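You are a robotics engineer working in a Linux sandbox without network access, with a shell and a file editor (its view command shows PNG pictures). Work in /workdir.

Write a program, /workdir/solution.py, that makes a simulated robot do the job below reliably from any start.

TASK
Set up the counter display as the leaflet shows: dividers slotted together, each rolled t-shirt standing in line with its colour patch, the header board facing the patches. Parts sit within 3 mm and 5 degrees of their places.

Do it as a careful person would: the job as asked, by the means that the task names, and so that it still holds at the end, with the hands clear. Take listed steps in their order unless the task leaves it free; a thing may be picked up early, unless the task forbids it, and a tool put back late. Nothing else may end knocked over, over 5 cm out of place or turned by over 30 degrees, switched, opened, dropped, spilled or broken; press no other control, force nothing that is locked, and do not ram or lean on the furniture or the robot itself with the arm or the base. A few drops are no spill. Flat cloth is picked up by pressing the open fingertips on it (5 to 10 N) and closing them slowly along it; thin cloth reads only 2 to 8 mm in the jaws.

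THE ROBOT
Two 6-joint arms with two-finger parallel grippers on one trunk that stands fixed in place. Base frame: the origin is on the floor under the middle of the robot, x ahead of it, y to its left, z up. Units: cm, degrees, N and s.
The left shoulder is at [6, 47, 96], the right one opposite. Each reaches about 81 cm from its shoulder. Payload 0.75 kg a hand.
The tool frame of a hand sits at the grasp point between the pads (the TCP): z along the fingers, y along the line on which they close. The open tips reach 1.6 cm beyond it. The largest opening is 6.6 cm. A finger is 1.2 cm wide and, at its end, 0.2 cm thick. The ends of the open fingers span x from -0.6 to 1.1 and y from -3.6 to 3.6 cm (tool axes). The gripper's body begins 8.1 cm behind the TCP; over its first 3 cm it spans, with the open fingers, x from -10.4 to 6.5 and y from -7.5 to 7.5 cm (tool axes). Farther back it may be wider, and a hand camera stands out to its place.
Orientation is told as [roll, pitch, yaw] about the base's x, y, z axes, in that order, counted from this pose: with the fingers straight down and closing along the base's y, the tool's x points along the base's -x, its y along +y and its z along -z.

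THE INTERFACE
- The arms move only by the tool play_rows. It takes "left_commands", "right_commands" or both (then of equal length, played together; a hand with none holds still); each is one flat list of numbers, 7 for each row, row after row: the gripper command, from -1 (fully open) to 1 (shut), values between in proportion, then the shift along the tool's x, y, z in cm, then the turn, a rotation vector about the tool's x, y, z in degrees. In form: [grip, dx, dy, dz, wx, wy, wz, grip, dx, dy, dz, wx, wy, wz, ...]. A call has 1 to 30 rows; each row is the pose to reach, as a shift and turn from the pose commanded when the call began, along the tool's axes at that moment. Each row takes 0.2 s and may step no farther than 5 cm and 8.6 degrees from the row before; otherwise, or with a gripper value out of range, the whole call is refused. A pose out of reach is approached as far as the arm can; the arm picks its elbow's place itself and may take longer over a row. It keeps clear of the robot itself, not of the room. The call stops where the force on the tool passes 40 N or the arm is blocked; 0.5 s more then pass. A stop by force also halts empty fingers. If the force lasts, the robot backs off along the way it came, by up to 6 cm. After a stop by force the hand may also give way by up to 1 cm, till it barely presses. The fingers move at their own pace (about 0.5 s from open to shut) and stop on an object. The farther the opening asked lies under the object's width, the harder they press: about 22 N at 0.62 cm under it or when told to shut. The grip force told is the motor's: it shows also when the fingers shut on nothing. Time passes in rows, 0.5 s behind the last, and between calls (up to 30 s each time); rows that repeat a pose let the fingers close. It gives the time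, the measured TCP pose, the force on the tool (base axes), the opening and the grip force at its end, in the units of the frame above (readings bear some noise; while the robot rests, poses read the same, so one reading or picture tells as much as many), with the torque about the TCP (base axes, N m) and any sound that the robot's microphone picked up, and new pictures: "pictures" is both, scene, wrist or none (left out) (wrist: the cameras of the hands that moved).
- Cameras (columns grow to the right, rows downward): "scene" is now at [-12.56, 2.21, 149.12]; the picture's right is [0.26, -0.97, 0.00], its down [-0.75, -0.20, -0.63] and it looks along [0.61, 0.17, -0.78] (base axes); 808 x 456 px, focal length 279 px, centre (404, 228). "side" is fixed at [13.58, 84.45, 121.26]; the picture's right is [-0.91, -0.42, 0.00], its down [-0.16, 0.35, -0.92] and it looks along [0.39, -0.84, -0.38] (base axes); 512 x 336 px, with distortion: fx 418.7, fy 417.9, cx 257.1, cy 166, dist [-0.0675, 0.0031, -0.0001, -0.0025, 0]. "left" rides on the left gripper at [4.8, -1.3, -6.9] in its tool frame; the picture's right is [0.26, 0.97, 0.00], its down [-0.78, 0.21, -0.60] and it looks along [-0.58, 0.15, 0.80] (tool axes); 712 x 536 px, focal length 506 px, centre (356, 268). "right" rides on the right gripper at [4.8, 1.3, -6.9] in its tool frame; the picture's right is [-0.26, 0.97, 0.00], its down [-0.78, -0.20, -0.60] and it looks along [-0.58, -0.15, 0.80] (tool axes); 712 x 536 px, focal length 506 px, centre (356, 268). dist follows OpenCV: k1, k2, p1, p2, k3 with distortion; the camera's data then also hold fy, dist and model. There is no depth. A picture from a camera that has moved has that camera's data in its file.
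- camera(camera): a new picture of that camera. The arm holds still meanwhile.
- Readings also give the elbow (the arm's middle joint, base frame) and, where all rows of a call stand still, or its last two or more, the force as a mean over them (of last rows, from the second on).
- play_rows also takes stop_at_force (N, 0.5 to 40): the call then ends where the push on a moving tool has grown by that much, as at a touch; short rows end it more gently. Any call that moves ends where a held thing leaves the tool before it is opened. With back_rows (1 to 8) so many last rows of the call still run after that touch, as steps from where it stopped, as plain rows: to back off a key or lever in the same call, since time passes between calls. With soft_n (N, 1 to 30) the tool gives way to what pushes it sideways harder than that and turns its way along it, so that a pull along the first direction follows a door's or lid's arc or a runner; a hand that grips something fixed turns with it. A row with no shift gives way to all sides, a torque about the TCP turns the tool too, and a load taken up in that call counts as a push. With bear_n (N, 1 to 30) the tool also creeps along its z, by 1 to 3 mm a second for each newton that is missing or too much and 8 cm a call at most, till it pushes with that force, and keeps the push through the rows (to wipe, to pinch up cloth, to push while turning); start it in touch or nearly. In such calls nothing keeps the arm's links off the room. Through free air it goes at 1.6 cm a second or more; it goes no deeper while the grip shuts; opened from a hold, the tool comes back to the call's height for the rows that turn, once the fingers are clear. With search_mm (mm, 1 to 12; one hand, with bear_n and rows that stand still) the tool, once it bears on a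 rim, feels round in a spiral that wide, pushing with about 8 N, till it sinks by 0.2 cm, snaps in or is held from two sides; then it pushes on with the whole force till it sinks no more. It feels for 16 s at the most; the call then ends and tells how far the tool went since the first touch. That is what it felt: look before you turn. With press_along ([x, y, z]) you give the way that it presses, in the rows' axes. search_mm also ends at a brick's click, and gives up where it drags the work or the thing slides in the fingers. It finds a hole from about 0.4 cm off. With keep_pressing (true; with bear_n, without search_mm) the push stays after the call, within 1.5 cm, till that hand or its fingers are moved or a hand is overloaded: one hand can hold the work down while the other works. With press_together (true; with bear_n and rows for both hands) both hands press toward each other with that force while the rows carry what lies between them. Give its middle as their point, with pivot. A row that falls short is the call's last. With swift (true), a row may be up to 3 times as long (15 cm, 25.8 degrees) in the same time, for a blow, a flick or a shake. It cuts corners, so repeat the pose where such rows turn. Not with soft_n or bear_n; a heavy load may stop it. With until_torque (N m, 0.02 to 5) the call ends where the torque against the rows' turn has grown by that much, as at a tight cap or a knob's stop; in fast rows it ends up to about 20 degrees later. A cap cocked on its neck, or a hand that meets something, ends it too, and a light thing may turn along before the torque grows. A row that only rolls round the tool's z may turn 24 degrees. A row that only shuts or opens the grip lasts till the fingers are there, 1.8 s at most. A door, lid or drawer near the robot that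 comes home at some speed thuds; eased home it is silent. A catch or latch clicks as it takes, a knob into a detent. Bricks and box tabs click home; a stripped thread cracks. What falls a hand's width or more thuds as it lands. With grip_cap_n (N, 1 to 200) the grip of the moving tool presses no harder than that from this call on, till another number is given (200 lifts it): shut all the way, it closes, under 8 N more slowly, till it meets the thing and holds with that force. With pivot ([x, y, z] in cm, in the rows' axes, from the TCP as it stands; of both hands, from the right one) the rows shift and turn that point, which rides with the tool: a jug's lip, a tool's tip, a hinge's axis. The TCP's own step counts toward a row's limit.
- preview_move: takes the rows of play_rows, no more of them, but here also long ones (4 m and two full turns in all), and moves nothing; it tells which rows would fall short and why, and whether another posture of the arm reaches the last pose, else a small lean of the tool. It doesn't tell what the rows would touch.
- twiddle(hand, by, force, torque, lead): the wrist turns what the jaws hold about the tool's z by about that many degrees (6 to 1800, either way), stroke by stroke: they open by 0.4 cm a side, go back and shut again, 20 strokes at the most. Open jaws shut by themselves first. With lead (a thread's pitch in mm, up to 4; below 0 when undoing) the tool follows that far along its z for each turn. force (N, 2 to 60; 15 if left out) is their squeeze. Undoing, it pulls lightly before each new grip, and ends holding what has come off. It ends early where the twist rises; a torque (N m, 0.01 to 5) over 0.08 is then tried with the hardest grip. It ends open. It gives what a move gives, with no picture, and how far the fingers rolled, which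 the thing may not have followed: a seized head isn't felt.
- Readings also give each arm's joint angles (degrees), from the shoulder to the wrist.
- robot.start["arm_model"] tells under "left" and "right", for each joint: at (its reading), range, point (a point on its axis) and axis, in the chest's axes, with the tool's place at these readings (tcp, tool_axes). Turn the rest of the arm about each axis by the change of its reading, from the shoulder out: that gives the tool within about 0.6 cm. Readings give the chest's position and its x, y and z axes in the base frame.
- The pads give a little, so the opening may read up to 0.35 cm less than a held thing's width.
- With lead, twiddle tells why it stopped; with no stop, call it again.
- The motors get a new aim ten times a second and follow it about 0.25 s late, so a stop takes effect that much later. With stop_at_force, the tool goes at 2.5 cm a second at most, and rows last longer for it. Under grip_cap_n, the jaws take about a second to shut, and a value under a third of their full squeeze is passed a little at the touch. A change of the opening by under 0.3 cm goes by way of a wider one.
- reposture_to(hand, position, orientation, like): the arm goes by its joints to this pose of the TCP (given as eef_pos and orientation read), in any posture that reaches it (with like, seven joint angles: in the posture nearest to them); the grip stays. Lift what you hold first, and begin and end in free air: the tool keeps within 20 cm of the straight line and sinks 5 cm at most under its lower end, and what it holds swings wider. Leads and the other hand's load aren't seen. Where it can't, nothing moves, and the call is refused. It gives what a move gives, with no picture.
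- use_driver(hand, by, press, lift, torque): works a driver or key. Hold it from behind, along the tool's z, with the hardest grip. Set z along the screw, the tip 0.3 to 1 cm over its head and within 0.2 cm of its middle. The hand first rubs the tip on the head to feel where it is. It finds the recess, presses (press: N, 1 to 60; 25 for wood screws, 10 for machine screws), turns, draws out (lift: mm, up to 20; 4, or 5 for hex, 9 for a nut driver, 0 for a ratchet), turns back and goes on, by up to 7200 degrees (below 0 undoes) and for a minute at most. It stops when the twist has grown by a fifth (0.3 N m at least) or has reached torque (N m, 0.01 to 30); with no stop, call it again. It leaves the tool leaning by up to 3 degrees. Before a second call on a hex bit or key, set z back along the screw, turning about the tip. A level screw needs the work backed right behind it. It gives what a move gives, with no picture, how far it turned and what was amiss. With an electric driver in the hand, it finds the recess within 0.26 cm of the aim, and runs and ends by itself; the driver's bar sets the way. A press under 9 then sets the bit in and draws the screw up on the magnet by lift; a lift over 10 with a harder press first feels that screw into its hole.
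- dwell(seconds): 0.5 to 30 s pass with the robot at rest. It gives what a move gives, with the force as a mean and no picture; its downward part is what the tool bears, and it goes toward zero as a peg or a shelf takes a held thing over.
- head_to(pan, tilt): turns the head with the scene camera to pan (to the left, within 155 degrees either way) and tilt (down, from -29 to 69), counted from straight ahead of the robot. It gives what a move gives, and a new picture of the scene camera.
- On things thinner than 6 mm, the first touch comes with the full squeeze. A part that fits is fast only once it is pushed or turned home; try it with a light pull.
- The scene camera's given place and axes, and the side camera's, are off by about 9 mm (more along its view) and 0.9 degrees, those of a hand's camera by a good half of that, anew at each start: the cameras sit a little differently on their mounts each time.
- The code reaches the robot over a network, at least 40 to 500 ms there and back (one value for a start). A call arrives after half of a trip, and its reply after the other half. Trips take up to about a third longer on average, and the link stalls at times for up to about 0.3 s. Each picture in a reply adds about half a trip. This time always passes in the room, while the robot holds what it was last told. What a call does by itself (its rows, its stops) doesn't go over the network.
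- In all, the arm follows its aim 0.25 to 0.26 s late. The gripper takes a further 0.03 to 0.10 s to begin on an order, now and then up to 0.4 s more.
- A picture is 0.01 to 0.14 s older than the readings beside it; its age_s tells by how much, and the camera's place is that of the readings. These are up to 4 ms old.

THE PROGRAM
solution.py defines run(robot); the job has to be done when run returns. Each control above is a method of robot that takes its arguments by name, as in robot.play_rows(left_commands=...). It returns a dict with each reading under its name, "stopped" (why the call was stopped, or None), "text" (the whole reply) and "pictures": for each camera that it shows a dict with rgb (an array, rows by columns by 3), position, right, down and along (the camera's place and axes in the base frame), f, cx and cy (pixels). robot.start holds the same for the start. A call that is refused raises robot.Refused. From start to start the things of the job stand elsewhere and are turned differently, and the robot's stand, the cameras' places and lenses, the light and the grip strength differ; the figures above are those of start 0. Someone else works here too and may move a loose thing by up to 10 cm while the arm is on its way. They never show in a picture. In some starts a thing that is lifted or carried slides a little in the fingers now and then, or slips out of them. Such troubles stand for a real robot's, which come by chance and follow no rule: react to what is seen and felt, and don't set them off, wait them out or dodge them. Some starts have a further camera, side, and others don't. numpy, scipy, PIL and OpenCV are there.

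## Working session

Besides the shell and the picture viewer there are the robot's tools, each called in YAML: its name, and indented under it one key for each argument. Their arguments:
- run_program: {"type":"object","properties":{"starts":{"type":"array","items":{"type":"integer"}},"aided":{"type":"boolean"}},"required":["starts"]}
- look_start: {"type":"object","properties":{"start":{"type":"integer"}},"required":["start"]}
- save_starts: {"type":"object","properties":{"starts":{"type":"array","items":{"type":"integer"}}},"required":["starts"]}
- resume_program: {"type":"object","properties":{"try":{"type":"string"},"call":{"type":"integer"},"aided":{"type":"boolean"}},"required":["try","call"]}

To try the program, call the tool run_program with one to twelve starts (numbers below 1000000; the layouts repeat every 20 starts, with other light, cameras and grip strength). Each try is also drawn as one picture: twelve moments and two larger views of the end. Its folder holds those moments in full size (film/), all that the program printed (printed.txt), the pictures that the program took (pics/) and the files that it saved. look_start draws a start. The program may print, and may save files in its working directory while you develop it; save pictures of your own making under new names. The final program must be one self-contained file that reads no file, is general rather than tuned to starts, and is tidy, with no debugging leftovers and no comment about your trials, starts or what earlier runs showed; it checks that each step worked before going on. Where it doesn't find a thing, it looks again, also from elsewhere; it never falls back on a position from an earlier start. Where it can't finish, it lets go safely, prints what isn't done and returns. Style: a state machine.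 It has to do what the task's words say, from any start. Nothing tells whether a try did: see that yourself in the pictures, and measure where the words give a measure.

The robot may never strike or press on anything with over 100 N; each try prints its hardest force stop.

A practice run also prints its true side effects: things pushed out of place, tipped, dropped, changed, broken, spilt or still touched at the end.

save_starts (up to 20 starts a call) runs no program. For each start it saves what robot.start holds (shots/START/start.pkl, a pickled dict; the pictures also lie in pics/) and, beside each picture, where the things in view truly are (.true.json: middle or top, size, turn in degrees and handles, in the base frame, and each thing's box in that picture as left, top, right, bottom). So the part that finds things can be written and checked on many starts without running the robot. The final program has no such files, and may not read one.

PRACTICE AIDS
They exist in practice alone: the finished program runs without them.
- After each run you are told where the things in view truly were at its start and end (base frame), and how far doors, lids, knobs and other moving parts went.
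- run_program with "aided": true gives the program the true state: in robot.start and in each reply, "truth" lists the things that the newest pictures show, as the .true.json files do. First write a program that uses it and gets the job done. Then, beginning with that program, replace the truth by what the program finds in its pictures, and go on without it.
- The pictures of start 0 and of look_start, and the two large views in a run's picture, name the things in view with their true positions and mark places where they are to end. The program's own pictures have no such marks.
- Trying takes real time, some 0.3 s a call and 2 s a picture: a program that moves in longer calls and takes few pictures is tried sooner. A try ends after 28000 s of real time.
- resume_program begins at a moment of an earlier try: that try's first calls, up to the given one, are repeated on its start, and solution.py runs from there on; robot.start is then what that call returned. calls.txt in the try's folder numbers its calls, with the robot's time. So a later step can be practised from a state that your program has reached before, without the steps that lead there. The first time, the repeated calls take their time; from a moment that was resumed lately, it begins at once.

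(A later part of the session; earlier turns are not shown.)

```bash
cd /workdir; ls; wc -l src/*; cat build.sh; cat src/a_geometry.py src/b_arm.py
```

```text
__pycache__
bak
build.sh
dev
pics
runs
shots
solution.py
src
start0
tmp
  268 src/a_geometry.py
  160 src/b_arm.py
  384 src/c_vision.py
  115 src/d_motion.py
  178 src/e_plan.py
  375 src/f_job.py
   95 src/z_debug.py
 1575 total
#!/bin/bash
# build.sh [extra python line]
cd /workdir
{ cat src/[a-y]_*.py; echo; echo "STATES = [n for n in 'find_tray survey choose reach grasp carry align insert release finish search recover inspect set_down right_up nudge centre'.split() if hasattr(Job, n)]"; cat src/z_debug.py; echo "$1"; } > ${OUT:-solution.py}
python -m py_compile ${OUT:-solution.py}
"""Sets up the counter display: dividers, rolled t-shirts and header board.

The parts are found by matching their edges in the pictures.  The same matches
calibrate both arms and their cameras, so that the program works in true poses.
A state machine (class Job) then moves one part at a time and checks each step.
Units are cm and, unless a name or a call says degrees, radians.
"""
from functools import lru_cache, partial
from itertools import combinations, product

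import cv2
import numpy as np
from scipy.linalg import block_diag
from scipy.spatial import ConvexHull
from scipy.spatial.transform import Rotation

X, Y, Z = np.eye(3)


# ---------------------------------------------------------------- poses

def pose(position=(0, 0, 0), rotation=np.eye(3)):
    T = np.eye(4)
    T[:3, :3], T[:3, 3] = rotation, position
    return T


def inv(T):
    return pose(-T[:3, :3].T @ T[:3, 3], T[:3, :3].T)


def apply(T, points):
    return np.asarray(points) @ T[:3, :3].T + T[:3, 3]


def rotate(vector):
    return cv2.Rodrigues(np.asarray(vector, float))[0]


def turn(axis, degrees):
    return pose(rotation=rotate(axis * np.radians(degrees)))


def step(d):
    """The pose for a shift d[:3] and a rotation vector d[3:]."""
    return pose(d[:3], rotate(d[3:]))


def gap(A, B):
    """Shift and rotation vector from B to A, along the outer axes."""
    turned = Rotation.from_matrix(A[:3, :3] @ B[:3, :3].T).as_rotvec()
    return np.r_[A[:3, 3] - B[:3, 3], turned]


def raised(T, height):
    return pose(height * Z) @ T


def adjoint(T):
    """Turns a small step in the frame T into the same motion in the outer frame."""
    R = T[:3, :3]
    return np.block([[R, np.cross(T[:3, 3], R.T).T], [np.zeros((3, 3)), R]])


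def spread(shift, degrees):
    """Covariance of a pose from its standard deviations."""
    return np.diag(np.r_[np.ones(3) * shift, np.ones(3) * np.radians(degrees)] ** 2)


def root(covariance):
    values, vectors = np.linalg.eigh(covariance)
    keep = values > 1e-12
    return vectors[:, keep] * np.sqrt(values[keep])


def norm(vectors):
    return np.linalg.norm(vectors, axis=-1)


def bearing(vector):
    return np.degrees(np.arctan2(vector[1], vector[0]))


def wrap(degrees):
    return (degrees + 180) % 360 - 180


# ---------------------------------------------------------------- shapes
# A part's frame lies in the middle of its foot, z up, x from its front to its back.

TRAY_X, TRAY_Y, TRAY_HEIGHT, TRAY_FLOOR = 8.675, 11.355, 6.17, 0.6
PITCH, GRID_X, HEADER_X = 5.3, -0.2, 7.81
PATCH_Z = 2.40, 4.18
BOARD = 0.3
ROLL_RADIUS, ROLL_HEIGHT = 2.2, 9.0
OPEN, TIP = 6.6, 1.57


class Shape:
    """Convex solids that hide and obstruct, and straight edges that a camera can see."""

    def __init__(self, length=0.0, height=0.0):
        self.length, self.height = length, height
        self.solids, self.corners = [], np.zeros((0, 3))
        self.skin = np.zeros((0, 3))
        self.edges = np.zeros((0, 4, 3))

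    def solid(self, corners):
        corners = np.array(corners, float)
        planes = np.unique(ConvexHull(corners).equations.round(5), axis=0)
        touches = np.abs(corners @ planes[:, :3].T + planes[:, 3]) < 1e-3
        ridges = [np.linspace(corners[i], corners[j], int(norm(corners[i] - corners[j]) / 0.5) + 2)
                  for i, j in combinations(range(len(corners)), 2) if (touches[i] & touches[j]).sum() > 1]
        self.solids.append(planes)
        self.corners = np.vstack([self.corners, corners])
        self.skin = np.vstack([self.skin, *ridges])

    def box(self, xs, ys, zs):
        self.solid(list(product(xs, ys, zs)))

    def edge(self, a, b, *faces):
        """An edge from a to b that shows where one of its faces (their normals) does."""
        a, b = np.array(a, float), np.array(b, float)
        count = int(norm(b - a) / 0.4 + 0.3)
        along = (b - a) / norm(b - a)
        samples = [[a + (b - a) * (i + 0.5) / count, along, faces[0], faces[-1]] for i in range(count)]
        self.edges = np.concatenate([self.edges, np.reshape(samples, (-1, 4, 3))])

    def outline(self, eye):
        """Points and directions of the edges that face an eye."""
        sight = eye - self.edges[:, 0]
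        facing = np.einsum('nfi,ni->nf', self.edges[:, 2:], sight).max(1) > 0.03 * norm(sight)
        return self.edges[facing, 0], self.edges[facing, 1]

    def hides(self, eye, points, margin=-0.01):
        hidden = np.zeros(len(points), bool)
        for planes in self.solids:
            room = margin - planes[:, 3] - planes[:, :3] @ eye
            rate = (points - eye) @ planes[:, :3].T
            reach = room / np.where(rate == 0, 1e-9, rate)
            enter, leave = np.where(rate < 0, reach, 0).max(1), np.where(rate >= 0, reach, 1).min(1)
            hidden |= enter < np.minimum(leave, 1)
        return hidden

    def distance(self, points):
        return np.min([(points @ planes[:, :3].T + planes[:, 3]).max(1) for planes in self.solids], axis=0)


class Roll(Shape):
    """A rolled t-shirt: a cylinder with rounded rims, seen by its silhouette."""
    RIM = 0.3

    def __init__(self):
        super().__init__(2 * ROLL_RADIUS, ROLL_HEIGHT)
        angles = np.arange(48) * np.pi / 24
        self.ring = np.c_[np.cos(angles), np.sin(angles), 0 * angles]
        self.solid([u * (ROLL_RADIUS - 0.08) + z * Z for u in self.ring[::3] for z in (0.12, ROLL_HEIGHT - 0.12)])

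    def outline(self, eye):
        points, directions = [], []
        if norm(eye[:2]) > ROLL_RADIUS:
            heights = np.arange(0.6, ROLL_HEIGHT - 0.5, 0.3)
            for side in (-1, 1):
                angle = np.arctan2(eye[1], eye[0]) + side * np.arccos(ROLL_RADIUS / norm(eye[:2]))
                points.append(ROLL_RADIUS * np.array([np.cos(angle), np.sin(angle), 0]) + np.outer(heights, Z))
                directions.append(np.tile(Z, (len(heights), 1)))
        for z, outward in ((self.RIM, -Z), (ROLL_HEIGHT - self.RIM, Z)):
            core = self.ring * (ROLL_RADIUS - self.RIM) + z * Z
            across, along = ((eye - core) * self.ring).sum(1), (eye - core) @ outward
            normal = np.abs(along)[:, None] * self.ring + np.outer(np.abs(across), outward)
            grazed = across * along < 0
            points.append((core + self.RIM * normal / norm(normal)[:, None])[grazed])
            directions.append(np.cross(Z, self.ring)[grazed])
        return np.vstack(points), np.vstack(directions)

    def distance(self, points):
        return np.maximum(norm(points[:, :2]) - ROLL_RADIUS, np.abs(points[:, 2] - ROLL_HEIGHT / 2) - ROLL_HEIGHT / 2)


def board_shape(length, height, notches=(), notches_up=False, top_corner=0.23):
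    shape, half = Shape(length, height), length / 2
    near, far = (top_corner, 0.38) if notches_up else (0.38, top_corner)
    rim = [(-half, near), (near - half, 0)]
    for y in notches:
        rim += [(y - 0.51, 0), (y - 0.19, 0.32), (y - 0.19, 2.87), (y + 0.19, 2.87), (y + 0.19, 0.32), (y + 0.51, 0)]
    rim += [(half - near, 0), (half, near), (half, height - far), (half - far, height),
            (far - half, height), (-half, height - far)]
    rim = np.array([(0, y, height - z if notches_up else z) for y, z in rim], float)[::-1 if notches_up else 1]
    for a, b in zip(rim, np.roll(rim, -1, axis=0)):
        for face in (X, -X):
            shape.edge(a + face * BOARD / 2, b + face * BOARD / 2, face, np.cross(b - a, X) / norm(b - a))
    shape.box((-BOARD / 2, BOARD / 2), (-half, half), (0, height))
    return shape


def tray_shape():
    shape = Shape(2 * TRAY_Y, TRAY_HEIGHT)
    top, inner_x, inner_y, pad_y = TRAY_HEIGHT, 8.0, 10.87, 10.45
    shape.box((-TRAY_X, TRAY_X), (-TRAY_Y, TRAY_Y), (0, TRAY_FLOOR))
    grooves = [GRID_X - PITCH / 2, GRID_X + PITCH / 2]
    pads = np.reshape([-inner_x] + [x + d for x in grooves for d in (-0.185, 0.185)] + [HEADER_X - 0.185], (3, 2))
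    for s in (-1, 1):
        shape.box((s * inner_x, s * TRAY_X), (-TRAY_Y, TRAY_Y), (0, top))
        shape.box((-TRAY_X, TRAY_X), (s * pad_y, s * TRAY_Y), (0, top))
        for z, face in ((0, []), (top, [Z])):
            shape.edge((s * TRAY_X, -TRAY_Y, z), (s * TRAY_X, TRAY_Y, z), s * X, *face)
            shape.edge((-TRAY_X, s * TRAY_Y, z), (TRAY_X, s * TRAY_Y, z), s * Y, *face)
        shape.edge((s * inner_x, -pad_y, top), (s * inner_x, pad_y, top), -s * X, Z)
        shape.edge((s * inner_x, -pad_y, TRAY_FLOOR), (s * inner_x, pad_y, TRAY_FLOOR), -s * X)
        for k in (-1, 1):
            shape.edge((k * TRAY_X, s * TRAY_Y, 0), (k * TRAY_X, s * TRAY_Y, top), k * X, s * Y)
        for a, b in pads:
            shape.edge((a + 0.3, s * pad_y, top), (b - 0.3, s * pad_y, top), Z, -s * Y)
            shape.edge((a + 0.3, s * inner_y, top), (b - 0.3, s * inner_y, top), Z)
        for x in pads.ravel()[1:]:
            shape.edge((x, s * pad_y, TRAY_FLOOR), (x, s * pad_y, top - 0.3), -s * Y)
    prints = [(-10.63, 10.63, 1.78, 4.81)] + [(y - 2, y + 2, *PATCH_Z) for y in COLUMNS]
    for y0, y1, z0, z1 in prints:
        frame = [(-TRAY_X - 0.01, y, z) for y, z in ((y0, z0), (y1, z0), (y1, z1), (y0, z1), (y0, z0))]
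        for a, b in zip(frame, frame[1:]):
            shape.edge(a, b, -X)
    return shape


@lru_cache(maxsize=None)
def finger_shape(width):
    """Both fingers, in the tool frame."""
    shape = Shape()
    for s in (-1, 1):
        def at(xs, ys, zs):
            return [(x, s * (y + width / 2), z) for x, y, z in product(xs, ys, zs)]
        waist = at((-1.77, 1.76), (0.45, 2.19), [-3])
        shape.solid(waist + at((-0.15, 0.82), (0, 0.2), [TIP]))
        shape.solid(waist + at((-2.7, 2.9), (0.45, 2.5), (-5.5, -8.1)))
    return shape


def finger_edges():
    """The edges of the open fingers that their own camera sees."""
    shape = Shape()
    for s in (-1, 1):
        def at(x, y, z):
            return x, s * (y + OPEN / 2), z
        shape.edge(at(0.70, 0, TIP), at(-0.07, 0, TIP), -s * Y)
        shape.edge(at(-0.146, -0.006, 1.557), at(-1.772, 0.446, -3), -s * Y)
        shape.edge(at(0.831, 0.191, 1.583), at(1.5, 1.633, -1.728), X)
    return shape


def wrist_shape(side):
    """The gripper's body, its cameras and the wrist, in the tool frame."""
    shape = Shape()
    shape.box((-1.8, 1.6), (-7.5, 7.5), (-9.9, -7.3))
    shape.box((-3.2, 3.2), (-3.0, 3.0), (-22.0, -9.9))
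    shape.box((-10.6, -2.6), (-2.4, 2.4), (-14.0, -9.5))
    shape.box((2.6, 7.0), (-side * 2.9, side * 0.3), (-10.5, -6.3))
    return shape


COLUMNS = PITCH * np.array([1.5, 0.5, -0.5, -1.5])
SHAPES = {
    'tray': tray_shape(),
    'long divider': board_shape(21.58, 5.6, (-PITCH, 0, PITCH), notches_up=True),
    'short divider': board_shape(15.5, 5.6, (-PITCH / 2, PITCH / 2)),
    'header board': board_shape(21.58, 16.5, top_corner=0.67),
    't-shirt': Roll(),
    'fingers': finger_edges(),
}


# ---------------------------------------------------------------- what is uncertain

class Frame:
    """An uncertain pose; corrections are small steps along its own axes."""

    def __init__(self, T=np.eye(4)):
        self.T = T

    def correct(self, d):
        self.T = self.T @ step(d)


class Offsets:
    """By how much an arm's joints truly stand off their readings."""

    def __init__(self):
        self.angles = np.zeros(6)

    def correct(self, d):
        self.angles = self.angles + d


class Belief:
    """One covariance over all uncertain items, six numbers each."""

    def __init__(self):
        self.items, self.P = [], np.zeros((0, 0))

    def reset(self, item, covariance):
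        if item not in self.items:
            item.columns = slice(len(self.P), len(self.P) + 6)
            self.items.append(item)
            self.P = np.pad(self.P, (0, 6))
        self.P[item.columns] = self.P[:, item.columns] = 0
        self.widen(item, covariance)

    def widen(self, item, covariance):
        self.P[item.columns, item.columns] += covariance

    def correct(self, d):
        for item in self.items:
            item.correct(d[item.columns])

    def snapshot(self):
        return self.P.copy(), [dict(vars(item)) for item in self.items]

    def restore(self, snapshot):
        self.P = snapshot[0].copy()
        for item, values in zip(self.items, snapshot[1]):
            vars(item).update(values)

    def motion(self, item, effect):
        """Spreads an item's 6 x 6 effect over the columns of all items."""
        full = np.zeros((6, len(self.P)))
        full[:, item.columns] = effect
        return full


# ---------------------------------------------------------------- arms

JOINTS = [0, 1, 3, 4, 5, 6]
FINGERS_DOWN = np.diag([-1.0, 1.0, -1.0])
WRIST = np.array([0, 0, -20.0])


def leaning(yaw, tilt, roll=0):
    """A tool rotation whose fingers lean by tilt towards the bearing yaw (degrees)."""
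    return turn(Z, yaw) @ turn(Y, -tilt) @ turn(X, roll) @ pose(rotation=FINGERS_DOWN)


def jacobian(tool, axes, points):
    return np.vstack([np.cross(axes, tool[:3, 3] - points).T, axes.T])


def camera_pose(picture):
    axes = np.c_[picture['right'], picture['down'], picture['along']]
    return pose(picture['position'], Rotation.from_matrix(axes).as_matrix())


class Arm:
    """Kinematics and calibration of one arm.  q are the joint angles as they are read."""

    def __init__(self, name, start):
        model, chest = start['arm_model'][name], np.array(start['chest position'])
        self.name, self.side = name, 1 if name == 'left' else -1
        self.zero = np.radians(model['at'])[JOINTS]
        self.limits = np.radians(model['range'])[JOINTS]
        self.axes = np.array(model['axis'])[JOINTS]
        self.axes /= norm(self.axes)[:, None]
        self.points = np.array(model['point'])[JOINTS] + chest
        self.flange = pose(model['tcp'] + chest, Rotation.from_matrix(np.transpose(model['tool_axes'])).as_matrix())
        self.shoulder = self.points[1]
        self.body = wrist_shape(self.side)
        self.base, self.offsets, self.jitter = Frame(pose(self.shoulder)), Offsets(), Frame()
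        self.mount = Frame(inv(self.told_pose(start)) @ camera_pose(start['pictures'][name]))
        self.read(start)

    def doubt(self, belief, shift):
        belief.reset(self.base, spread(shift, [0.6, 0.6, 2]))
        belief.reset(self.offsets, np.diag(np.radians([1.5, 1, 1, 3, 3, 3]) ** 2))
        belief.reset(self.mount, spread([0.5, 0.5, 1.1], 0.5))
        belief.reset(self.jitter, spread(0, 0))

    def told_pose(self, reply):
        rotation = Rotation.from_euler('xyz', reply[self.name + '_orientation'], degrees=True).as_matrix()
        return pose(reply[self.name + '_eef_pos'], rotation @ FINGERS_DOWN)

    def read(self, reply):
        """Takes the joint angles that agree best with both the rounded angles and the told pose."""
        q = np.radians(reply[self.name + '_joint angles'])[JOINTS]
        at, axes, points = self.chain(q)
        weights = np.repeat([0.04, 1.0], 3)
        J = weights[:, None] * jacobian(at, axes, points)
        self.q = q + np.linalg.solve(J.T @ J + np.eye(6), J.T @ (weights * gap(self.told_pose(reply), at)))
        self.width = reply[self.name + '_width']

    def chain(self, q):
        """The tool pose of the flawless arm, and its joints' axes and points."""
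        T, axes, points = np.eye(4), np.zeros((6, 3)), np.zeros((6, 3))
        for j in range(6):
            axes[j], points[j] = T[:3, :3] @ self.axes[j], apply(T, self.points[j])
            R = rotate(axes[j] * (q[j] - self.zero[j]))
            T = pose(points[j] - R @ points[j], R) @ T
        return T @ self.flange, axes, points

    def solve(self, T, q):
        """Joint angles near q that bring the flawless arm to T."""
        for _ in range(40):
            at, axes, points = self.chain(q)
            miss = gap(T, at)
            if np.abs(miss).max() < 1e-4:
                break
            change = np.linalg.lstsq(jacobian(at, axes, points), miss, rcond=1e-6)[0]
            q = np.clip(q + change / max(1, np.abs(change).max() / 0.3), *self.limits.T)
        return q

    def stand(self):
        return self.base.T @ pose(-self.shoulder)

    def tool(self, q=None):
        """Where the tool truly is at the readings q."""
        q = self.q if q is None else q
        return self.stand() @ self.chain(q + self.offsets.angles)[0] @ self.jitter.T

    def angles(self, T, q):
        """The readings near q at which the tool truly is at T."""
        return self.solve(inv(self.stand()) @ T, q + self.offsets.angles) - self.offsets.angles

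    def stretch(self, T):
        """How far the wrist is from the shoulder with the tool at T."""
        return norm(apply(T, WRIST) - self.base.T[:3, 3])

    def motion(self, belief, q):
        """How the true tool moves with each correction of the belief."""
        _, axes, points = self.chain(q + self.offsets.angles)
        joints = adjoint(self.stand()) @ np.vstack([np.cross(points, axes).T, axes.T])
        return (belief.motion(self.base, adjoint(self.base.T)) + belief.motion(self.offsets, joints)
                + belief.motion(self.jitter, adjoint(self.tool(q))))
```

```bash
cd /workdir; cat src/c_vision.py
```

```text
# ---------------------------------------------------------------- pictures

class View:
    """A picture, with the state of the arms when it was taken."""
    BINS = 12

    def __init__(self, picture, arm, arms):
        self.arm, self.told = arm, camera_pose(picture)
        self.q = {a: a.q for a in arms}
        self.widths = {a: round(max(a.width, 0), 1) for a in arms}
        self.rgb, self.f = np.ascontiguousarray(picture['rgb']), picture['f']
        self.centre = np.array([picture['cx'], picture['cy']]) - 0.5
        self.size = np.array(self.rgb.shape[1::-1])
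        self.maps = None

    def smooth(self, blur=0.7):
        return cv2.GaussianBlur(self.rgb.astype(np.float32), (0, 0), blur)

    def camera(self):
        return self.arm.tool(self.q[self.arm]) @ self.arm.mount.T if self.arm else self.told

    def pixels(self, local):
        return local[..., :2] / np.maximum(local[..., 2:], 0.1) * self.f + self.centre

    def inside(self, pixels):
        return ((pixels > 4) & (pixels < self.size - 5)).all(-1)

    def on_plane(self, pixels, height):
        """Where the rays of these pixels meet a level plane; far away if they don't."""
        camera = self.camera()
        rays = np.c_[(pixels - self.centre) / self.f, np.ones(len(pixels))] @ camera[:3, :3].T
        return camera[:3, 3] + rays * ((height - camera[2, 3]) / np.minimum(rays[:, 2:], -1e-3))

    def slopes(self, T, points, directions):
        """Pixels and normals of edges of a thing at T, and how its motion shifts them across."""
        camera = self.camera()
        M = inv(camera) @ T
        local = apply(M, points)
        pixels = self.pixels(local)
        along = self.pixels(apply(M, points + 0.01 * directions)) - pixels
        normals = along[:, ::-1] * [-1, 1] / (norm(along)[:, None] + 1e-12)
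        depth = local[:, 2]
        pull = np.c_[normals, -(normals * local[:, :2]).sum(1) / depth] * (self.f / depth)[:, None] @ camera[:3, :3].T
        return pixels, normals, np.c_[pull, np.cross(apply(T, points), pull)]

    def bins(self, normals):
        return np.round(np.arctan2(normals[..., 1], normals[..., 0]) * self.BINS / np.pi).astype(int) % self.BINS

    def edge_distance(self, pixels, normals):
        """Pixels to the nearest edge of the picture that runs the same way."""
        if self.maps is None:
            soft = self.smooth(0.86)
            dx, dy = cv2.Sobel(soft, cv2.CV_32F, 1, 0), cv2.Sobel(soft, cv2.CV_32F, 0, 1)
            best = (dx * dx + dy * dy).argmax(2)[..., None]
            dx, dy = (np.take_along_axis(d, best, 2)[..., 0].astype(np.int16) for d in (dx, dy))
            edges = cv2.Canny(dx, dy, 20, 40, L2gradient=True) > 0
            angles = np.arctan2(dy, dx) * self.BINS / np.pi
            self.maps = np.zeros((self.BINS, *edges.shape), np.uint8)
            for b in range(self.BINS):
                alike = edges & (np.abs((angles - b + self.BINS / 2) % self.BINS - self.BINS / 2) < 1.1)
                self.maps[b] = np.minimum(10 * cv2.distanceTransform((~alike).astype(np.uint8), cv2.DIST_L2, 3) + 0.5, 255)
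        at = np.clip(np.round(pixels), 0, self.size - 1).astype(int)
        return self.maps[self.bins(normals), at[..., 1], at[..., 0]] * np.float32(0.1)

    def crossings(self, pixels, normals, radius):
        """Offsets and strengths of the five clearest edges along each normal."""
        offsets = np.arange(-radius - 2, radius + 3.0)
        lines = pixels[:, None] + offsets[:, None] * normals[:, None]
        profile, smooth = 0, self.smooth()
        for aside in range(-2, 3):
            at = (lines + aside * (normals[:, ::-1] * [1, -1])[:, None]).astype(np.float32)
            profile += cv2.remap(smooth, at, None, cv2.INTER_CUBIC, borderMode=cv2.BORDER_REPLICATE) / 5
        slope = norm(profile[:, 2:] - profile[:, :-2]) / 2
        a, b, c = slope[:, :-2], slope[:, 1:-1], slope[:, 2:]
        peaks = np.where((b > a) & (b >= c), b, 0)
        places = offsets[2:-2] + np.clip(0.5 * (a - c) / np.minimum(a - 2 * b + c, -1e-6), -0.5, 0.5)
        order = np.argsort(-peaks, axis=1)[:, :5]
        peaks = np.take_along_axis(peaks, order, 1)
        return np.take_along_axis(places, order, 1), peaks ** 2 / (peaks ** 2 + 36)

    def segments(self):
        """The picture's straight lines, as pairs of pixels."""
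        large = cv2.resize(self.rgb.max(2), None, fx=2, fy=2, interpolation=cv2.INTER_CUBIC)
        lines = cv2.createLineSegmentDetector().detect(large)[0]
        return np.zeros((0, 2, 2)) if lines is None else lines.reshape(-1, 2, 2) / 2 - 0.25

    def tints(self, points):
        """Colours at these points, as two log ratios that don't depend on brightness."""
        at = np.round(self.pixels(apply(inv(self.camera()), points))).astype(int)
        red, green, blue = np.log(self.smooth()[at[:, 1], at[:, 0]] + 4).T
        return np.c_[red - (green + blue) / 2, (green - blue) * 0.87]


def match_edges(A, offsets, strengths, z, blurs):
    """Finds the correction z (unit prior) whose edge shifts A z best meet the crossings.

    Returns z and its information matrix."""
    start = z
    for blur in blurs:
        miss = offsets - (A @ (z - start))[:, None]
        odds = strengths * np.exp(-0.5 * (miss / blur) ** 2)
        odds *= 0.25 / blur ** 2 / (odds.sum(1, keepdims=True) + 0.15)
        information = A.T @ (odds.sum(1)[:, None] * A) + np.eye(len(z))
        z = z + np.linalg.solve(information, A.T @ (odds * miss).sum(1) - z)
    return z, information


# ---------------------------------------------------------------- the things on the counter

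JITTER = spread(0.05, 0.07)  # what the calibration of an arm leaves unexplained at each pose


class Thing(Frame):
    """The tray or a part.  T is its pose in the tool that holds it, in the tray it is in, or in the room."""

    def __init__(self, kind, T, holder=None):
        super().__init__(T)
        self.kind, self.shape = kind, SHAPES[kind]
        self.holder, self.tray, self.column = holder, None, None

    def pose(self, view=None):
        if self.holder:
            return self.holder.tool(view.q[self.holder] if view else None) @ self.T
        return self.tray.T @ self.T if self.tray else self.T

    def put(self, T, holder=None, tray=None):
        self.holder, self.tray = holder, tray
        self.T = np.eye(4)
        self.T = inv(self.pose()) @ T


class World:
    """Keeps the things and the arms' calibration in step with the pictures."""

    def __init__(self, arms):
        self.arms, self.things, self.belief = arms, [], Belief()
        self.fingers = {arm: Thing('fingers', np.eye(4), arm) for arm in arms}
        self.random = np.random.default_rng(0)
        for arm in arms:
            arm.doubt(self.belief, 1.0)
            self.belief.reset(self.fingers[arm], spread(0, 0))

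    def add(self, thing, covariance):
        if thing not in self.things:
            self.things.append(thing)
        self.belief.reset(thing, covariance)

    def shown(self, view, points, skip=None):
        """Which of these points the view shows; skip is a thing that hides nothing."""
        camera = view.camera()
        eye, local = camera[:3, 3], apply(inv(camera), points)
        shown = (local[:, 2] > 1) & view.inside(view.pixels(local))
        blockers = [(thing.shape, thing.pose(view), -0.01) for thing in self.things if thing is not skip]
        for arm in self.arms:
            tool = arm.tool(view.q[arm])
            if skip is not self.fingers[arm]:
                blockers.append((finger_shape(view.widths[arm]), tool, 0.08))
            if arm is not view.arm:
                blockers.append((arm.body, tool, 0.2))
        sight = (points - eye) / norm(points - eye)[:, None]
        for shape, T, margin in blockers:
            corners = apply(T, shape.corners) - eye
            middle = corners.mean(0)
            near = shown & (norm(np.cross(sight, middle)) < norm(corners - middle).max() + 0.5)
            if near.any():
                back = inv(T)
                shown[near] = ~shape.hides(apply(back, eye), apply(back, points[near]), margin)
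        return shown

    def outline(self, view, thing):
        """A thing's pose, and in its own frame the edge points and directions that the view shows."""
        T = thing.pose(view)
        eye = apply(inv(T), view.camera()[:3, 3])
        points, directions = thing.shape.outline(eye)
        keep = ~thing.shape.hides(eye, points)
        points, directions = points[keep], directions[keep]
        keep = self.shown(view, apply(T, points), thing)
        return T, points[keep], directions[keep]

    def in_view(self, view):
        things = self.things + [self.fingers[view.arm]] * (view.widths[view.arm] > OPEN - 0.05)
        return [thing for thing in things if len(self.outline(view, thing)[1]) >= 12]

    def support(self, views, thing):
        """The share of a thing's edge points that lie on edges of the pictures, and their number."""
        misses = np.concatenate([view.edge_distance(*view.slopes(*self.outline(view, thing))[:2]) for view in views])
        return (misses < 1.5).sum() / max(len(misses), 1), len(misses)

    def rater(self, views, thing):
        """A function that rates small steps of a thing, and how its edges feel these steps."""
        seen, feel = [], np.zeros((6, 6))
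        for view in views:
            T, points, directions = self.outline(view, thing)
            stride = len(points) // 130 + 1
            points, directions = points[::stride], directions[::stride]
            if len(points):
                _, normals, slopes = view.slopes(T, points, directions)
                seen.append((view, inv(view.camera()) @ T, points, normals, stride))
                J = slopes @ adjoint(T)
                feel += J.T @ J / len(J)

        def rate(steps, blur):
            turns, score = Rotation.from_rotvec(steps[:, 3:]).as_matrix(), np.zeros(len(steps))
            for view, M, points, normals, stride in seen:
                local = points @ (M[:3, :3] @ turns).transpose(0, 2, 1) + apply(M, steps[:, :3])[:, None]
                pixels = view.pixels(local)
                nearness = np.exp(-0.5 * (view.edge_distance(pixels, normals) / blur) ** 2)
                score += stride * ((nearness - 0.4) * view.inside(pixels)).sum(1)
            return score
        return rate, feel / max(len(seen), 1)

    def search(self, views, thing, covariance):
        """The step of a thing, within this covariance, that suits the views best, and its score."""
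        rate, feel = self.rater(views, thing)
        L = root(covariance)
        feel, unit = L.T @ feel @ L, np.eye(L.shape[1])
        draws = int(np.clip(40 * np.sqrt(np.linalg.det(feel / 25 + unit)), 300, 60000))
        z = self.random.normal(size=(draws, len(unit)))
        z[0] = 0
        for blur in (6, 5, 4, 3, 2, 1.4, 1):
            score = np.concatenate([rate(part @ L.T, blur) for part in np.array_split(z, len(z) // 1000 + 1)])
            score -= 0.5 * (z * z).sum(1)
            best = z[np.argsort(-score)[:int(np.sqrt(len(z)) / 4)]]
            near = root(np.linalg.inv(feel / (0.6 * blur) ** 2 + unit))
            z = np.repeat(best, 70, axis=0)
            z = np.vstack([best, z + self.random.normal(size=z.shape) @ near.T])
        return L @ best[0], score.max()

    def settle(self, views, thing, covariance):
        """Moves a guessed thing to where it suits the views best, and returns its score."""
        found, score = self.search(views, thing, covariance)
        thing.correct(found)
        return score

    def drift(self, view, thing):
        """How a thing moves against the view's camera with each correction of the belief."""
        belief, arm = self.belief, view.arm
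        motion = -arm.motion(belief, view.q[arm]) - belief.motion(arm.mount, adjoint(view.camera()))
        if thing.holder:
            motion += thing.holder.motion(belief, view.q[thing.holder])
        if thing.tray:
            motion += belief.motion(thing.tray, adjoint(thing.tray.T))
        return motion + belief.motion(thing, adjoint(thing.pose(view)))

    def lock_on(self, views, thing):
        """The correction that puts a thing where it matches the views best, if it may be pixels away."""
        drift = adjoint(inv(thing.pose(views[0]))) @ self.drift(views[0], thing)
        covariance = drift @ self.belief.P @ drift.T
        if np.trace(self.rater(views, thing)[1] @ covariance) < 2.5 ** 2:
            return np.zeros(len(self.belief.P))
        found, _ = self.search(views, thing, 1.7 * covariance)
        return self.belief.P @ drift.T @ np.linalg.pinv(covariance, 1e-9) @ found

    def edge_rows(self, view, things):
        """Pixels, normals and dependence on the belief of these things' edge points."""
        rows = []
        for thing in things:
            pixels, normals, slopes = view.slopes(*self.outline(view, thing))
            rows.append((pixels, normals, slopes @ self.drift(view, thing)))
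        return [np.concatenate(a) for a in zip(*rows)]

    def fit(self, view, things, first=()):
        belief = self.belief
        L = root(belief.P)
        z = np.zeros(L.shape[1])
        for thing in [t for t in first if t in things]:
            change = self.lock_on([view], thing)
            belief.correct(change)
            z += np.linalg.lstsq(L, change, rcond=None)[0]
        for radius, blurs in ((6, (2, 1.5, 1.2, 1)), (3, (1, 0.7, 0.7)), (3, (0.7, 0.7))):
            pixels, normals, J = self.edge_rows(view, things) if things else [[]] * 3
            if len(pixels) == 0:
                return
            better, information = match_edges(J @ L, *view.crossings(pixels, normals, radius), z, blurs)
            belief.correct(L @ (better - z))
            z = better
        belief.P = L @ np.linalg.solve(information, L.T)

    def absorb(self, view, first=(), enough=0.55):
        """Corrects the belief by a view, locking on to the things in first beforehand.

        Returns the support of each thing in view; one with too little has corrected nothing."""
        belief = self.belief
        for arm in self.arms:
            belief.reset(arm.jitter, JITTER)
        belief.widen(view.arm.offsets, np.eye(6) * np.radians(0.01) ** 2)
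        things, seen = self.in_view(view), {}
        while things:
            before = belief.snapshot()
            self.fit(view, things, first)
            seen.update({thing: self.support([view], thing) for thing in things})
            if all(seen[thing][0] >= enough for thing in things):
                break
            belief.restore(before)
            things = [thing for thing in things if seen[thing][0] >= enough]
        for arm in self.arms:
            arm.jitter.T = np.eye(4)
        return seen

    def refine(self, views):
        """Fits the belief to all these views at once, each with a jitter of its own."""
        belief = self.belief
        for arm in self.arms:
            belief.reset(arm.jitter, spread(0, 0))
        L = root(belief.P)
        z = np.zeros(L.shape[1])
        for _ in range(3):
            shared, own, crossings = [], [], []
            for view in views:
                pixels, normals, J = (a[::2] for a in self.edge_rows(view, self.in_view(view)))
                shared.append(J @ L)
                own.append(J[:, view.arm.jitter.columns] @ root(JITTER))
                crossings.append(view.crossings(pixels, normals, 6))
            A = np.hstack([np.vstack(shared), block_diag(*own)])
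            better, information = match_edges(A, *map(np.vstack, zip(*crossings)), np.pad(z, (0, 6 * len(views))),
                                              (2, 1.5, 1.2, 1, 0.7, 0.7))
            belief.correct(L @ (better[:len(z)] - z))
            z = better[:len(z)]
        belief.P = L @ np.linalg.inv(information)[:len(z), :len(z)] @ L.T

    def best_of(self, attempts, views, thing):
        """Makes each attempt from the same belief, and keeps the one that suits a thing best."""
        start, results = self.belief.snapshot(), []
        for attempt in attempts:
            self.belief.restore(start)
            attempt()
            results.append((self.support(views, thing)[0], self.belief.snapshot()))
        support, best = max(results, key=lambda result: result[0])
        self.belief.restore(best)
        trace('best of', thing.kind, [r[0] for r in results])
        return support

    def calibrate(self, views, tray):
        """Places a hand's camera by the fingers, then its arm by the tray.  Returns the lesser support."""
        fingers = self.fingers[views[0].arm]

        def by_fingers():
            self.belief.correct(self.lock_on(views, fingers))
            for view in views[:3]:
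                self.fit(view, [fingers])

        def by_tray(first):
            for view in views[first:] + views[:first]:
                self.absorb(view, [tray], enough=0.65)
        return min(self.best_of([by_fingers] * 2, views, fingers),
                   self.best_of([partial(by_tray, first) for first in range(4)], views, tray))

    def straight_guesses(self, views, kind, floor):
        """Upright boards or trays whose top runs along a line of a picture, best first."""
        shape, guesses = SHAPES[kind], []
        sides = [pose(s * TRAY_X * X) for s in (-1, 1)] if kind == 'tray' else [np.eye(4)]
        for view in views:
            ends = view.on_plane(view.segments().reshape(-1, 2), floor + shape.height).reshape(-1, 2, 3)
            for a, b in ends:
                middle, spare = (a + b) / 2, shape.length - norm(b - a)
                if -2 < spare < shape.length - 4 and on_counter(middle):
                    T = pose([*middle[:2], floor]) @ turn(Z, wrap(2 * (bearing(b - a) - 90)) / 2)
                    slides = np.outer(np.linspace(-1, 1, 61) * (spare / 2 + 1), np.eye(6)[1])
                    guesses += [self.guess([view], Thing(kind, T @ side), slides) for side in sides]
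        return ranked(guesses)

    def round_guesses(self, views, floor):
        """Standing rolls wherever the views show something like one, best first."""
        shifts = np.array([(x, y, 0, 0, 0, 0) for x, y in product(np.arange(-2, 2.1, 0.25), repeat=2)])
        spots = product(np.arange(*COUNTER_X, 4), np.arange(*COUNTER_Y, 4))
        return ranked([self.guess(views, Thing('t-shirt', pose([x, y, floor])), shifts) for x, y in spots])

    def guess(self, views, thing, steps):
        scores = self.rater(views, thing)[0](steps, 2)
        thing.correct(steps[scores.argmax()])
        return scores.max(), thing


def ranked(scored):
    return [thing for score, thing in sorted(scored, key=lambda entry: -entry[0]) if score > 0]


COUNTER_X, COUNTER_Y = (26, 78), (-56, 56)


def on_counter(point):
    return COUNTER_X[0] < point[0] < COUNTER_X[1] and COUNTER_Y[0] < point[1] < COUNTER_Y[1]
```

```bash
cd /workdir; cat src/d_motion.py src/e_plan.py
```

```text
# ---------------------------------------------------------------- moving the arms

REACH = 59.8
SAG = np.radians([[0, 0, 0, 0], [-0.0098, 0, -0.0207, 0.0203], [0, -0.0133, -0.0038, -0.0459],
                  [0, 0, -0.0682, -0.0256], [0, 0, -0.0457, -0.0273], [0, 0, 0, 0]])
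FRICTION = np.radians([0.294, 0, 0.385, 0.109, 0.082, 0.33])
FRICTION_PER_LEVER = np.radians([0, 0.015, 0, 0, 0, 0])


class Stopped(Exception):
    """The robot ended a move early."""


def between(A, B, share):
    """A tool pose on the way from A to B; the wrist goes straight and so stays in reach."""
    start, end = A @ pose(WRIST), B @ pose(WRIST)
    d = share * gap(end, start)
    return pose(start[:3, 3] + d[:3], rotate(d[3:]) @ start[:3, :3]) @ pose(-WRIST)


def way_length(A, B):
    """In cm, with a turn counted by how far it swings the hand."""
    d = gap(B, A)
    return max(norm(d[:3]), 33 * norm(d[3:]))


class Driver:
    """Moves one arm to true poses, leading its soft joints by their sag and friction."""

    def __init__(self, robot, arm, arms):
        self.robot, self.arm, self.arms = robot, arm, arms
        self.command, self.opening = None, OPEN
        self.heading, self.bias = np.zeros(6), np.zeros((2, 6))

    def note(self, reply):
        for arm in self.arms:
            arm.read(reply)
        return reply

    def lead(self, q, heading):
        """The pose to command so that the joints stop at q when moving in the given directions."""
        tool, axes, points = self.arm.chain(q)
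        hand = apply(tool, -12 * Z)
        levers = np.array([np.cross(Z, axes) @ p for p in (points[2], points[4], hand)]).T
        levers -= (np.cross(Z, axes) * points).sum(1)[:, None]
        levers = np.c_[-levers, np.cross(Z, axes) @ tool[:3, 0]]
        friction = FRICTION + FRICTION_PER_LEVER * np.abs(levers[:, 2])
        bias = (self.bias * [1 + heading, 1 - heading]).mean(0)
        return self.arm.chain(q + (SAG * levers).sum(1) + friction * heading + bias)[0]

    def anchor(self, lift=0.0):
        """Commands an absolute pose where the tool is, since rows count from the last command."""
        arm = self.arm
        T = self.lead(arm.solve(raised(arm.chain(arm.q)[0], lift), arm.q), np.zeros(6))
        orientation = Rotation.from_matrix(T[:3, :3] @ FINGERS_DOWN).as_euler('xyz', degrees=True)
        self.note(self.robot.reposture_to(hand=arm.name, position=T[:3, 3].tolist(), orientation=orientation.tolist(),
                                          like=np.insert(np.degrees(arm.q), 2, 0).tolist()))
        self.command = T

    def play(self, commands, picture=False):
        rows = []
        for T in commands:
            rows += [1 - 2 * self.opening / OPEN, *gap(inv(self.command) @ T, np.eye(4)) * np.repeat([1, 180 / np.pi], 3)]
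        options = {self.arm.name + '_commands': [float(v) for v in rows], 'pictures': 'wrist' if picture else 'none'}
        reply = self.note(self.robot.play_rows(**options))
        self.command = commands[-1]
        if reply['stopped']:
            self.anchor()
            raise Stopped(reply['stopped'])
        return View(reply['pictures'][self.arm.name], self.arm, self.arms) if picture else None

    def look(self):
        return self.play([self.command], picture=True)

    def grip(self, opening):
        self.opening = float(np.clip(opening, 0, OPEN))
        self.play([self.command] * 3)

    def move(self, *goals, pace=2.3, sway=0.0, picture=False):
        """Goes through the goals, easing in and out of each.

        pace is in cm a row; sway is how far the fingers swing from side to side on the way."""
        arm, commands = self.arm, []
        at, q, self.heading = arm.tool(), arm.q, np.zeros(6)
        for goal in goals:
            stages = int(way_length(at, goal) / pace / 23) + 1
            for end in [between(at, goal, (i + 1) / stages) for i in range(stages)]:
                leg, count = [], int(way_length(at, end) / pace) + 3
                for t in np.arange(1, count + 1) / count:
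                    T = between(at, end, t if sway else t * t * (3 - 2 * t))
                    phase = 2 * np.pi * t * round(count / 6)
                    swing = rotate(sway / norm(WRIST) * np.array([np.sin(phase), 0.4 * np.sin(2 * phase), 0]))
                    ahead = arm.angles(T @ pose(WRIST, swing) @ pose(-WRIST), q)
                    self.heading, q = np.clip(self.heading + (ahead - q) / np.radians(0.04), -1, 1), ahead
                    leg.append(self.lead(q, self.heading))
                if len(commands) + len(leg) > 26:
                    self.play(commands)
                    commands = []
                commands, at = commands + leg, end
        return self.play(commands + commands[-1:] * 3 + [self.lead(q, np.zeros(6))], picture)

    def settle(self, goal, tolerance=0.1):
        """After a move through free air: learns from what is left of the way, and takes it out."""
        arm = self.arm
        for attempt in range(4):
            left = arm.angles(goal, arm.q) - arm.q
            self.bias += 0.45 * left * np.clip([self.heading, -self.heading], 0, 1)
            self.bias = np.clip(self.bias, -0.015, 0.015)
            miss = gap(goal, arm.tool())
            trace('  settle', _dg(miss), np.degrees(left), self.heading)
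            if max(norm(miss[:2]), abs(miss[2]) / 2, 12 * norm(miss[3:])) < tolerance or attempt == 3:
                return
            self.move(goal)


# ---------------------------------------------------------------- planning

HOVER = 1.5
BACK = pose(-8 * Z)


class Place:
    """Where a part belongs, in the tray's frame."""

    def __init__(self, kind, x, y, yaw=0, column=None):
        self.kind, self.column = kind, column
        self.T = pose([x, y, TRAY_FLOOR]) @ turn(Z, yaw)
        self.tries = 0


def leaflet_order():
    places = [Place('long divider', GRID_X + s * PITCH / 2, 0) for s in (1, -1)]
    places += [Place('short divider', GRID_X, s * PITCH, 90) for s in (1, 0, -1)]
    places += [Place('t-shirt', GRID_X + s * PITCH, y, column=c) for c, y in enumerate(COLUMNS) for s in (1, 0, -1)]
    return places + [Place('header board', HEADER_X, 0)]


def alike_turns(kind):
    """The turns about its upright axis after which a part fits its place as before."""
    return {'t-shirt': range(0, 360, 10), 'header board': [0]}.get(kind, [0, 180])


def approach_width(kind):
    return OPEN if kind == 't-shirt' else 2.6


def release_width(kind):
    return 0.8 + (2 * ROLL_RADIUS if kind == 't-shirt' else BOARD)


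def grips(kind):
    """Ways to pinch a part near its top, cheapest first: cost and tool pose in the part's frame."""
    shape, pad = SHAPES[kind], pose([-0.3, 0, -1.1])
    if kind == 't-shirt':
        return [((tilt / 20) ** 2, pose((shape.height - 1.9) * Z) @ leaning(0, tilt) @ pad) for tilt in range(0, 41, 4)]
    ways = []
    alongs = np.arange(-1, shape.length / 2 - 1.5, 0.5)
    for side, tilt, along, depth in product((1, -1), range(0, 66, 5), alongs, (1.6, 1.1)):
        if kind != 'long divider' or abs(along - PITCH * round(along / PITCH)) > 0.9:
            grip = pose([0, side * along, shape.height - depth]) @ leaning(-90 * side, tilt) @ pad
            ways.append((tilt / 20 + (along / 3) ** 2 / 2 + 2 * (1.6 - depth), grip))
    return sorted(ways, key=lambda way: way[0])


def bounds(shape, T):
    corners = apply(T, shape.corners)
    return corners.min(0), corners.max(0)


def separation(a, A, b, B):
    """About how far shape a at A is from shape b at B; negative if they overlap."""
    M = inv(B) @ A
    return min(b.distance(apply(M, a.skin)).min(), a.distance(apply(inv(M), b.skin)).min())


class Move:
    """One arm takes a part at source with a grip and brings it to target."""

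    def __init__(self, cost, arm, part, grip, source, target):
        self.cost, self.arm, self.part = cost, arm, part
        self.grip, self.source, self.target = grip, source, target


class Planner:
    """Chooses grips and ways that are in reach and clear of the things in the world."""

    def __init__(self, world, tray):
        self.world, self.tray = world, tray

    def floor(self):
        return self.tray.T[2, 3]

    def resting(self, skip=None):
        things = [t for t in self.world.things if t is not skip and not t.holder]
        return [(t.shape, t.pose(), *bounds(t.shape, t.pose())) for t in things]

    def room(self, movers, obstacles, plenty=2.0):
        """The least distance, up to plenty, from the moving shapes to obstacles and counter."""
        for shape, T in movers:
            low, high = bounds(shape, T)
            plenty = min(plenty, low[2] - self.floor())
            for other, at, other_low, other_high in obstacles:
                if max((low - other_high).max(), (other_low - high).max()) < plenty:
                    plenty = min(plenty, separation(shape, T, other, at))
        return plenty

    def room_for(self, part):
        return self.room([(part.shape, raised(part.pose(), 0.5))], self.resting(part))

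    def hand(self, arm, tool, width):
        return [(finger_shape(round(width, 1)), tool), (arm.body, tool)]

    def clear_lift(self, part, T):
        """How far a part at T has to rise to be above everything next to it."""
        low, high = bounds(part.shape, T)
        tops = [top[2] for _, _, foot, top in self.resting(part)
                if max((low - top)[:2].max(), (foot - high)[:2].max()) < 2.0]
        return max(tops + [self.floor() + 1.2]) + HOVER - low[2]

    def stance(self, arm, part, poses, grip, width, lift, obstacles):
        """The cost of the best of these alike poses for holding a part with a grip, and that pose."""
        rated = []
        for T in poses:
            tool = T @ grip
            stretch = max(arm.stretch(tool), arm.stretch(raised(tool, lift)))
            swing = wrap(bearing(np.cross(tool[:3, 1], Z)) - bearing(tool[:3, 3] - arm.shoulder))
            if stretch < REACH and abs(swing) < 100:
                rated.append(((max(stretch - 57, 0) / 2) ** 2 + (swing / 70) ** 2, T))
        best = (np.inf, None)
        for cost, T in sorted(rated, key=lambda r: r[0]):
            if cost >= best[0]:
                break
            tool = T @ grip
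            room = self.room(self.hand(arm, tool, width) + self.hand(arm, tool @ pose(-3 * Z), width), obstacles, 1.0)
            cost += ((1 - room) / 0.4) ** 2
            if room > 0.1 and cost < best[0]:
                best = cost, T
        return best

    def best_move(self, arm, part, source, target):
        """The cheapest way for an arm to bring a part from source to target, or None."""
        obstacles, best = self.resting(part), None
        turns = [turn(Z, angle) for angle in alike_turns(part.kind)]
        ends = [([T @ t for t in turns], width, self.clear_lift(part, T))
                for T, width in ((target, release_width(part.kind)), (source, approach_width(part.kind)))]
        for cost, grip in grips(part.kind):
            chosen = []
            for poses, width, lift in ends:
                if cost < (best.cost if best else np.inf):
                    extra, T = self.stance(arm, part, poses, grip, width, lift, obstacles)
                    cost += extra
                    chosen.append(T)
            if cost < (best.cost if best else np.inf) and separation(arm.body, grip, part.shape, np.eye(4)) > 0.3:
                best = Move(cost, arm, part, grip, chosen[1], chosen[0])
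        return best

    def cheapest(self, parts, target):
        moves = [self.best_move(arm, part, part.pose(), target) for part in parts for arm in self.world.arms]
        return min(filter(None, moves), key=lambda move: move.cost, default=None)

    def relay_spot(self, part, ground):
        """A free place among where the things stood at first, as near to both shoulders as can be."""
        obstacles = self.resting(part)
        spots = [pose([x, y, self.floor()]) for x, y in product(np.arange(*COUNTER_X, 0.5), np.arange(-20, 20))
                 if (ground @ [x, y, 1]).max() < 0.5]
        spots.sort(key=lambda T: max(norm(T[:2, 3] - arm.shoulder[:2]) for arm in self.world.arms))
        return next((T for T in spots if self.room([(part.shape, raised(T, 2.0))], obstacles) >= 1.9), None)

    def within_reach(self, arm, T):
        inward = (arm.shoulder - apply(T, WRIST)) * [1, 1, 0]
        while arm.stretch(T) > REACH:
            T = pose(0.2 * inward / norm(inward)) @ T
        return T

    def way(self, arm, goal, width, load=None):
        """Tool poses that lead up, across and down to a goal, over whatever stands between."""
        start, obstacles = arm.tool(), self.resting()
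        for height in max(start[2, 3], goal[2, 3]) + np.arange(0, 15, 1.5):
            up, down = (self.within_reach(arm, raised(T, height - T[2, 3])) for T in (start, goal))
            tools = [between(up, down, t) for t in np.linspace(0, 1, int(way_length(up, down) / 1.5) + 2)]
            if all(self.room(self.hand(arm, T, width) + ([(load.shape, T @ load.T)] if load else []), obstacles, HOVER)
                   > HOVER - 0.4 for T in tools):
                break
        return [T for T, end in ((up, start), (down, goal)) if way_length(T, end) > 0.3] + [goal]

    def viewpoint(self, arm, point, swing, tilt, roll, distance):
        """A tool pose, well above the things, whose camera has a point in the clear part of its picture."""
        R = leaning(bearing(point - arm.shoulder) + arm.side * swing, tilt, roll)
        sight = np.array([-0.47, 0.13 * arm.side, 0.87])
        T = pose(point) @ R @ pose(-arm.mount.T[:3, 3] - distance * sight)
        return self.within_reach(arm, raised(T, max(0, self.floor() + 22 - T[2, 3])))
```

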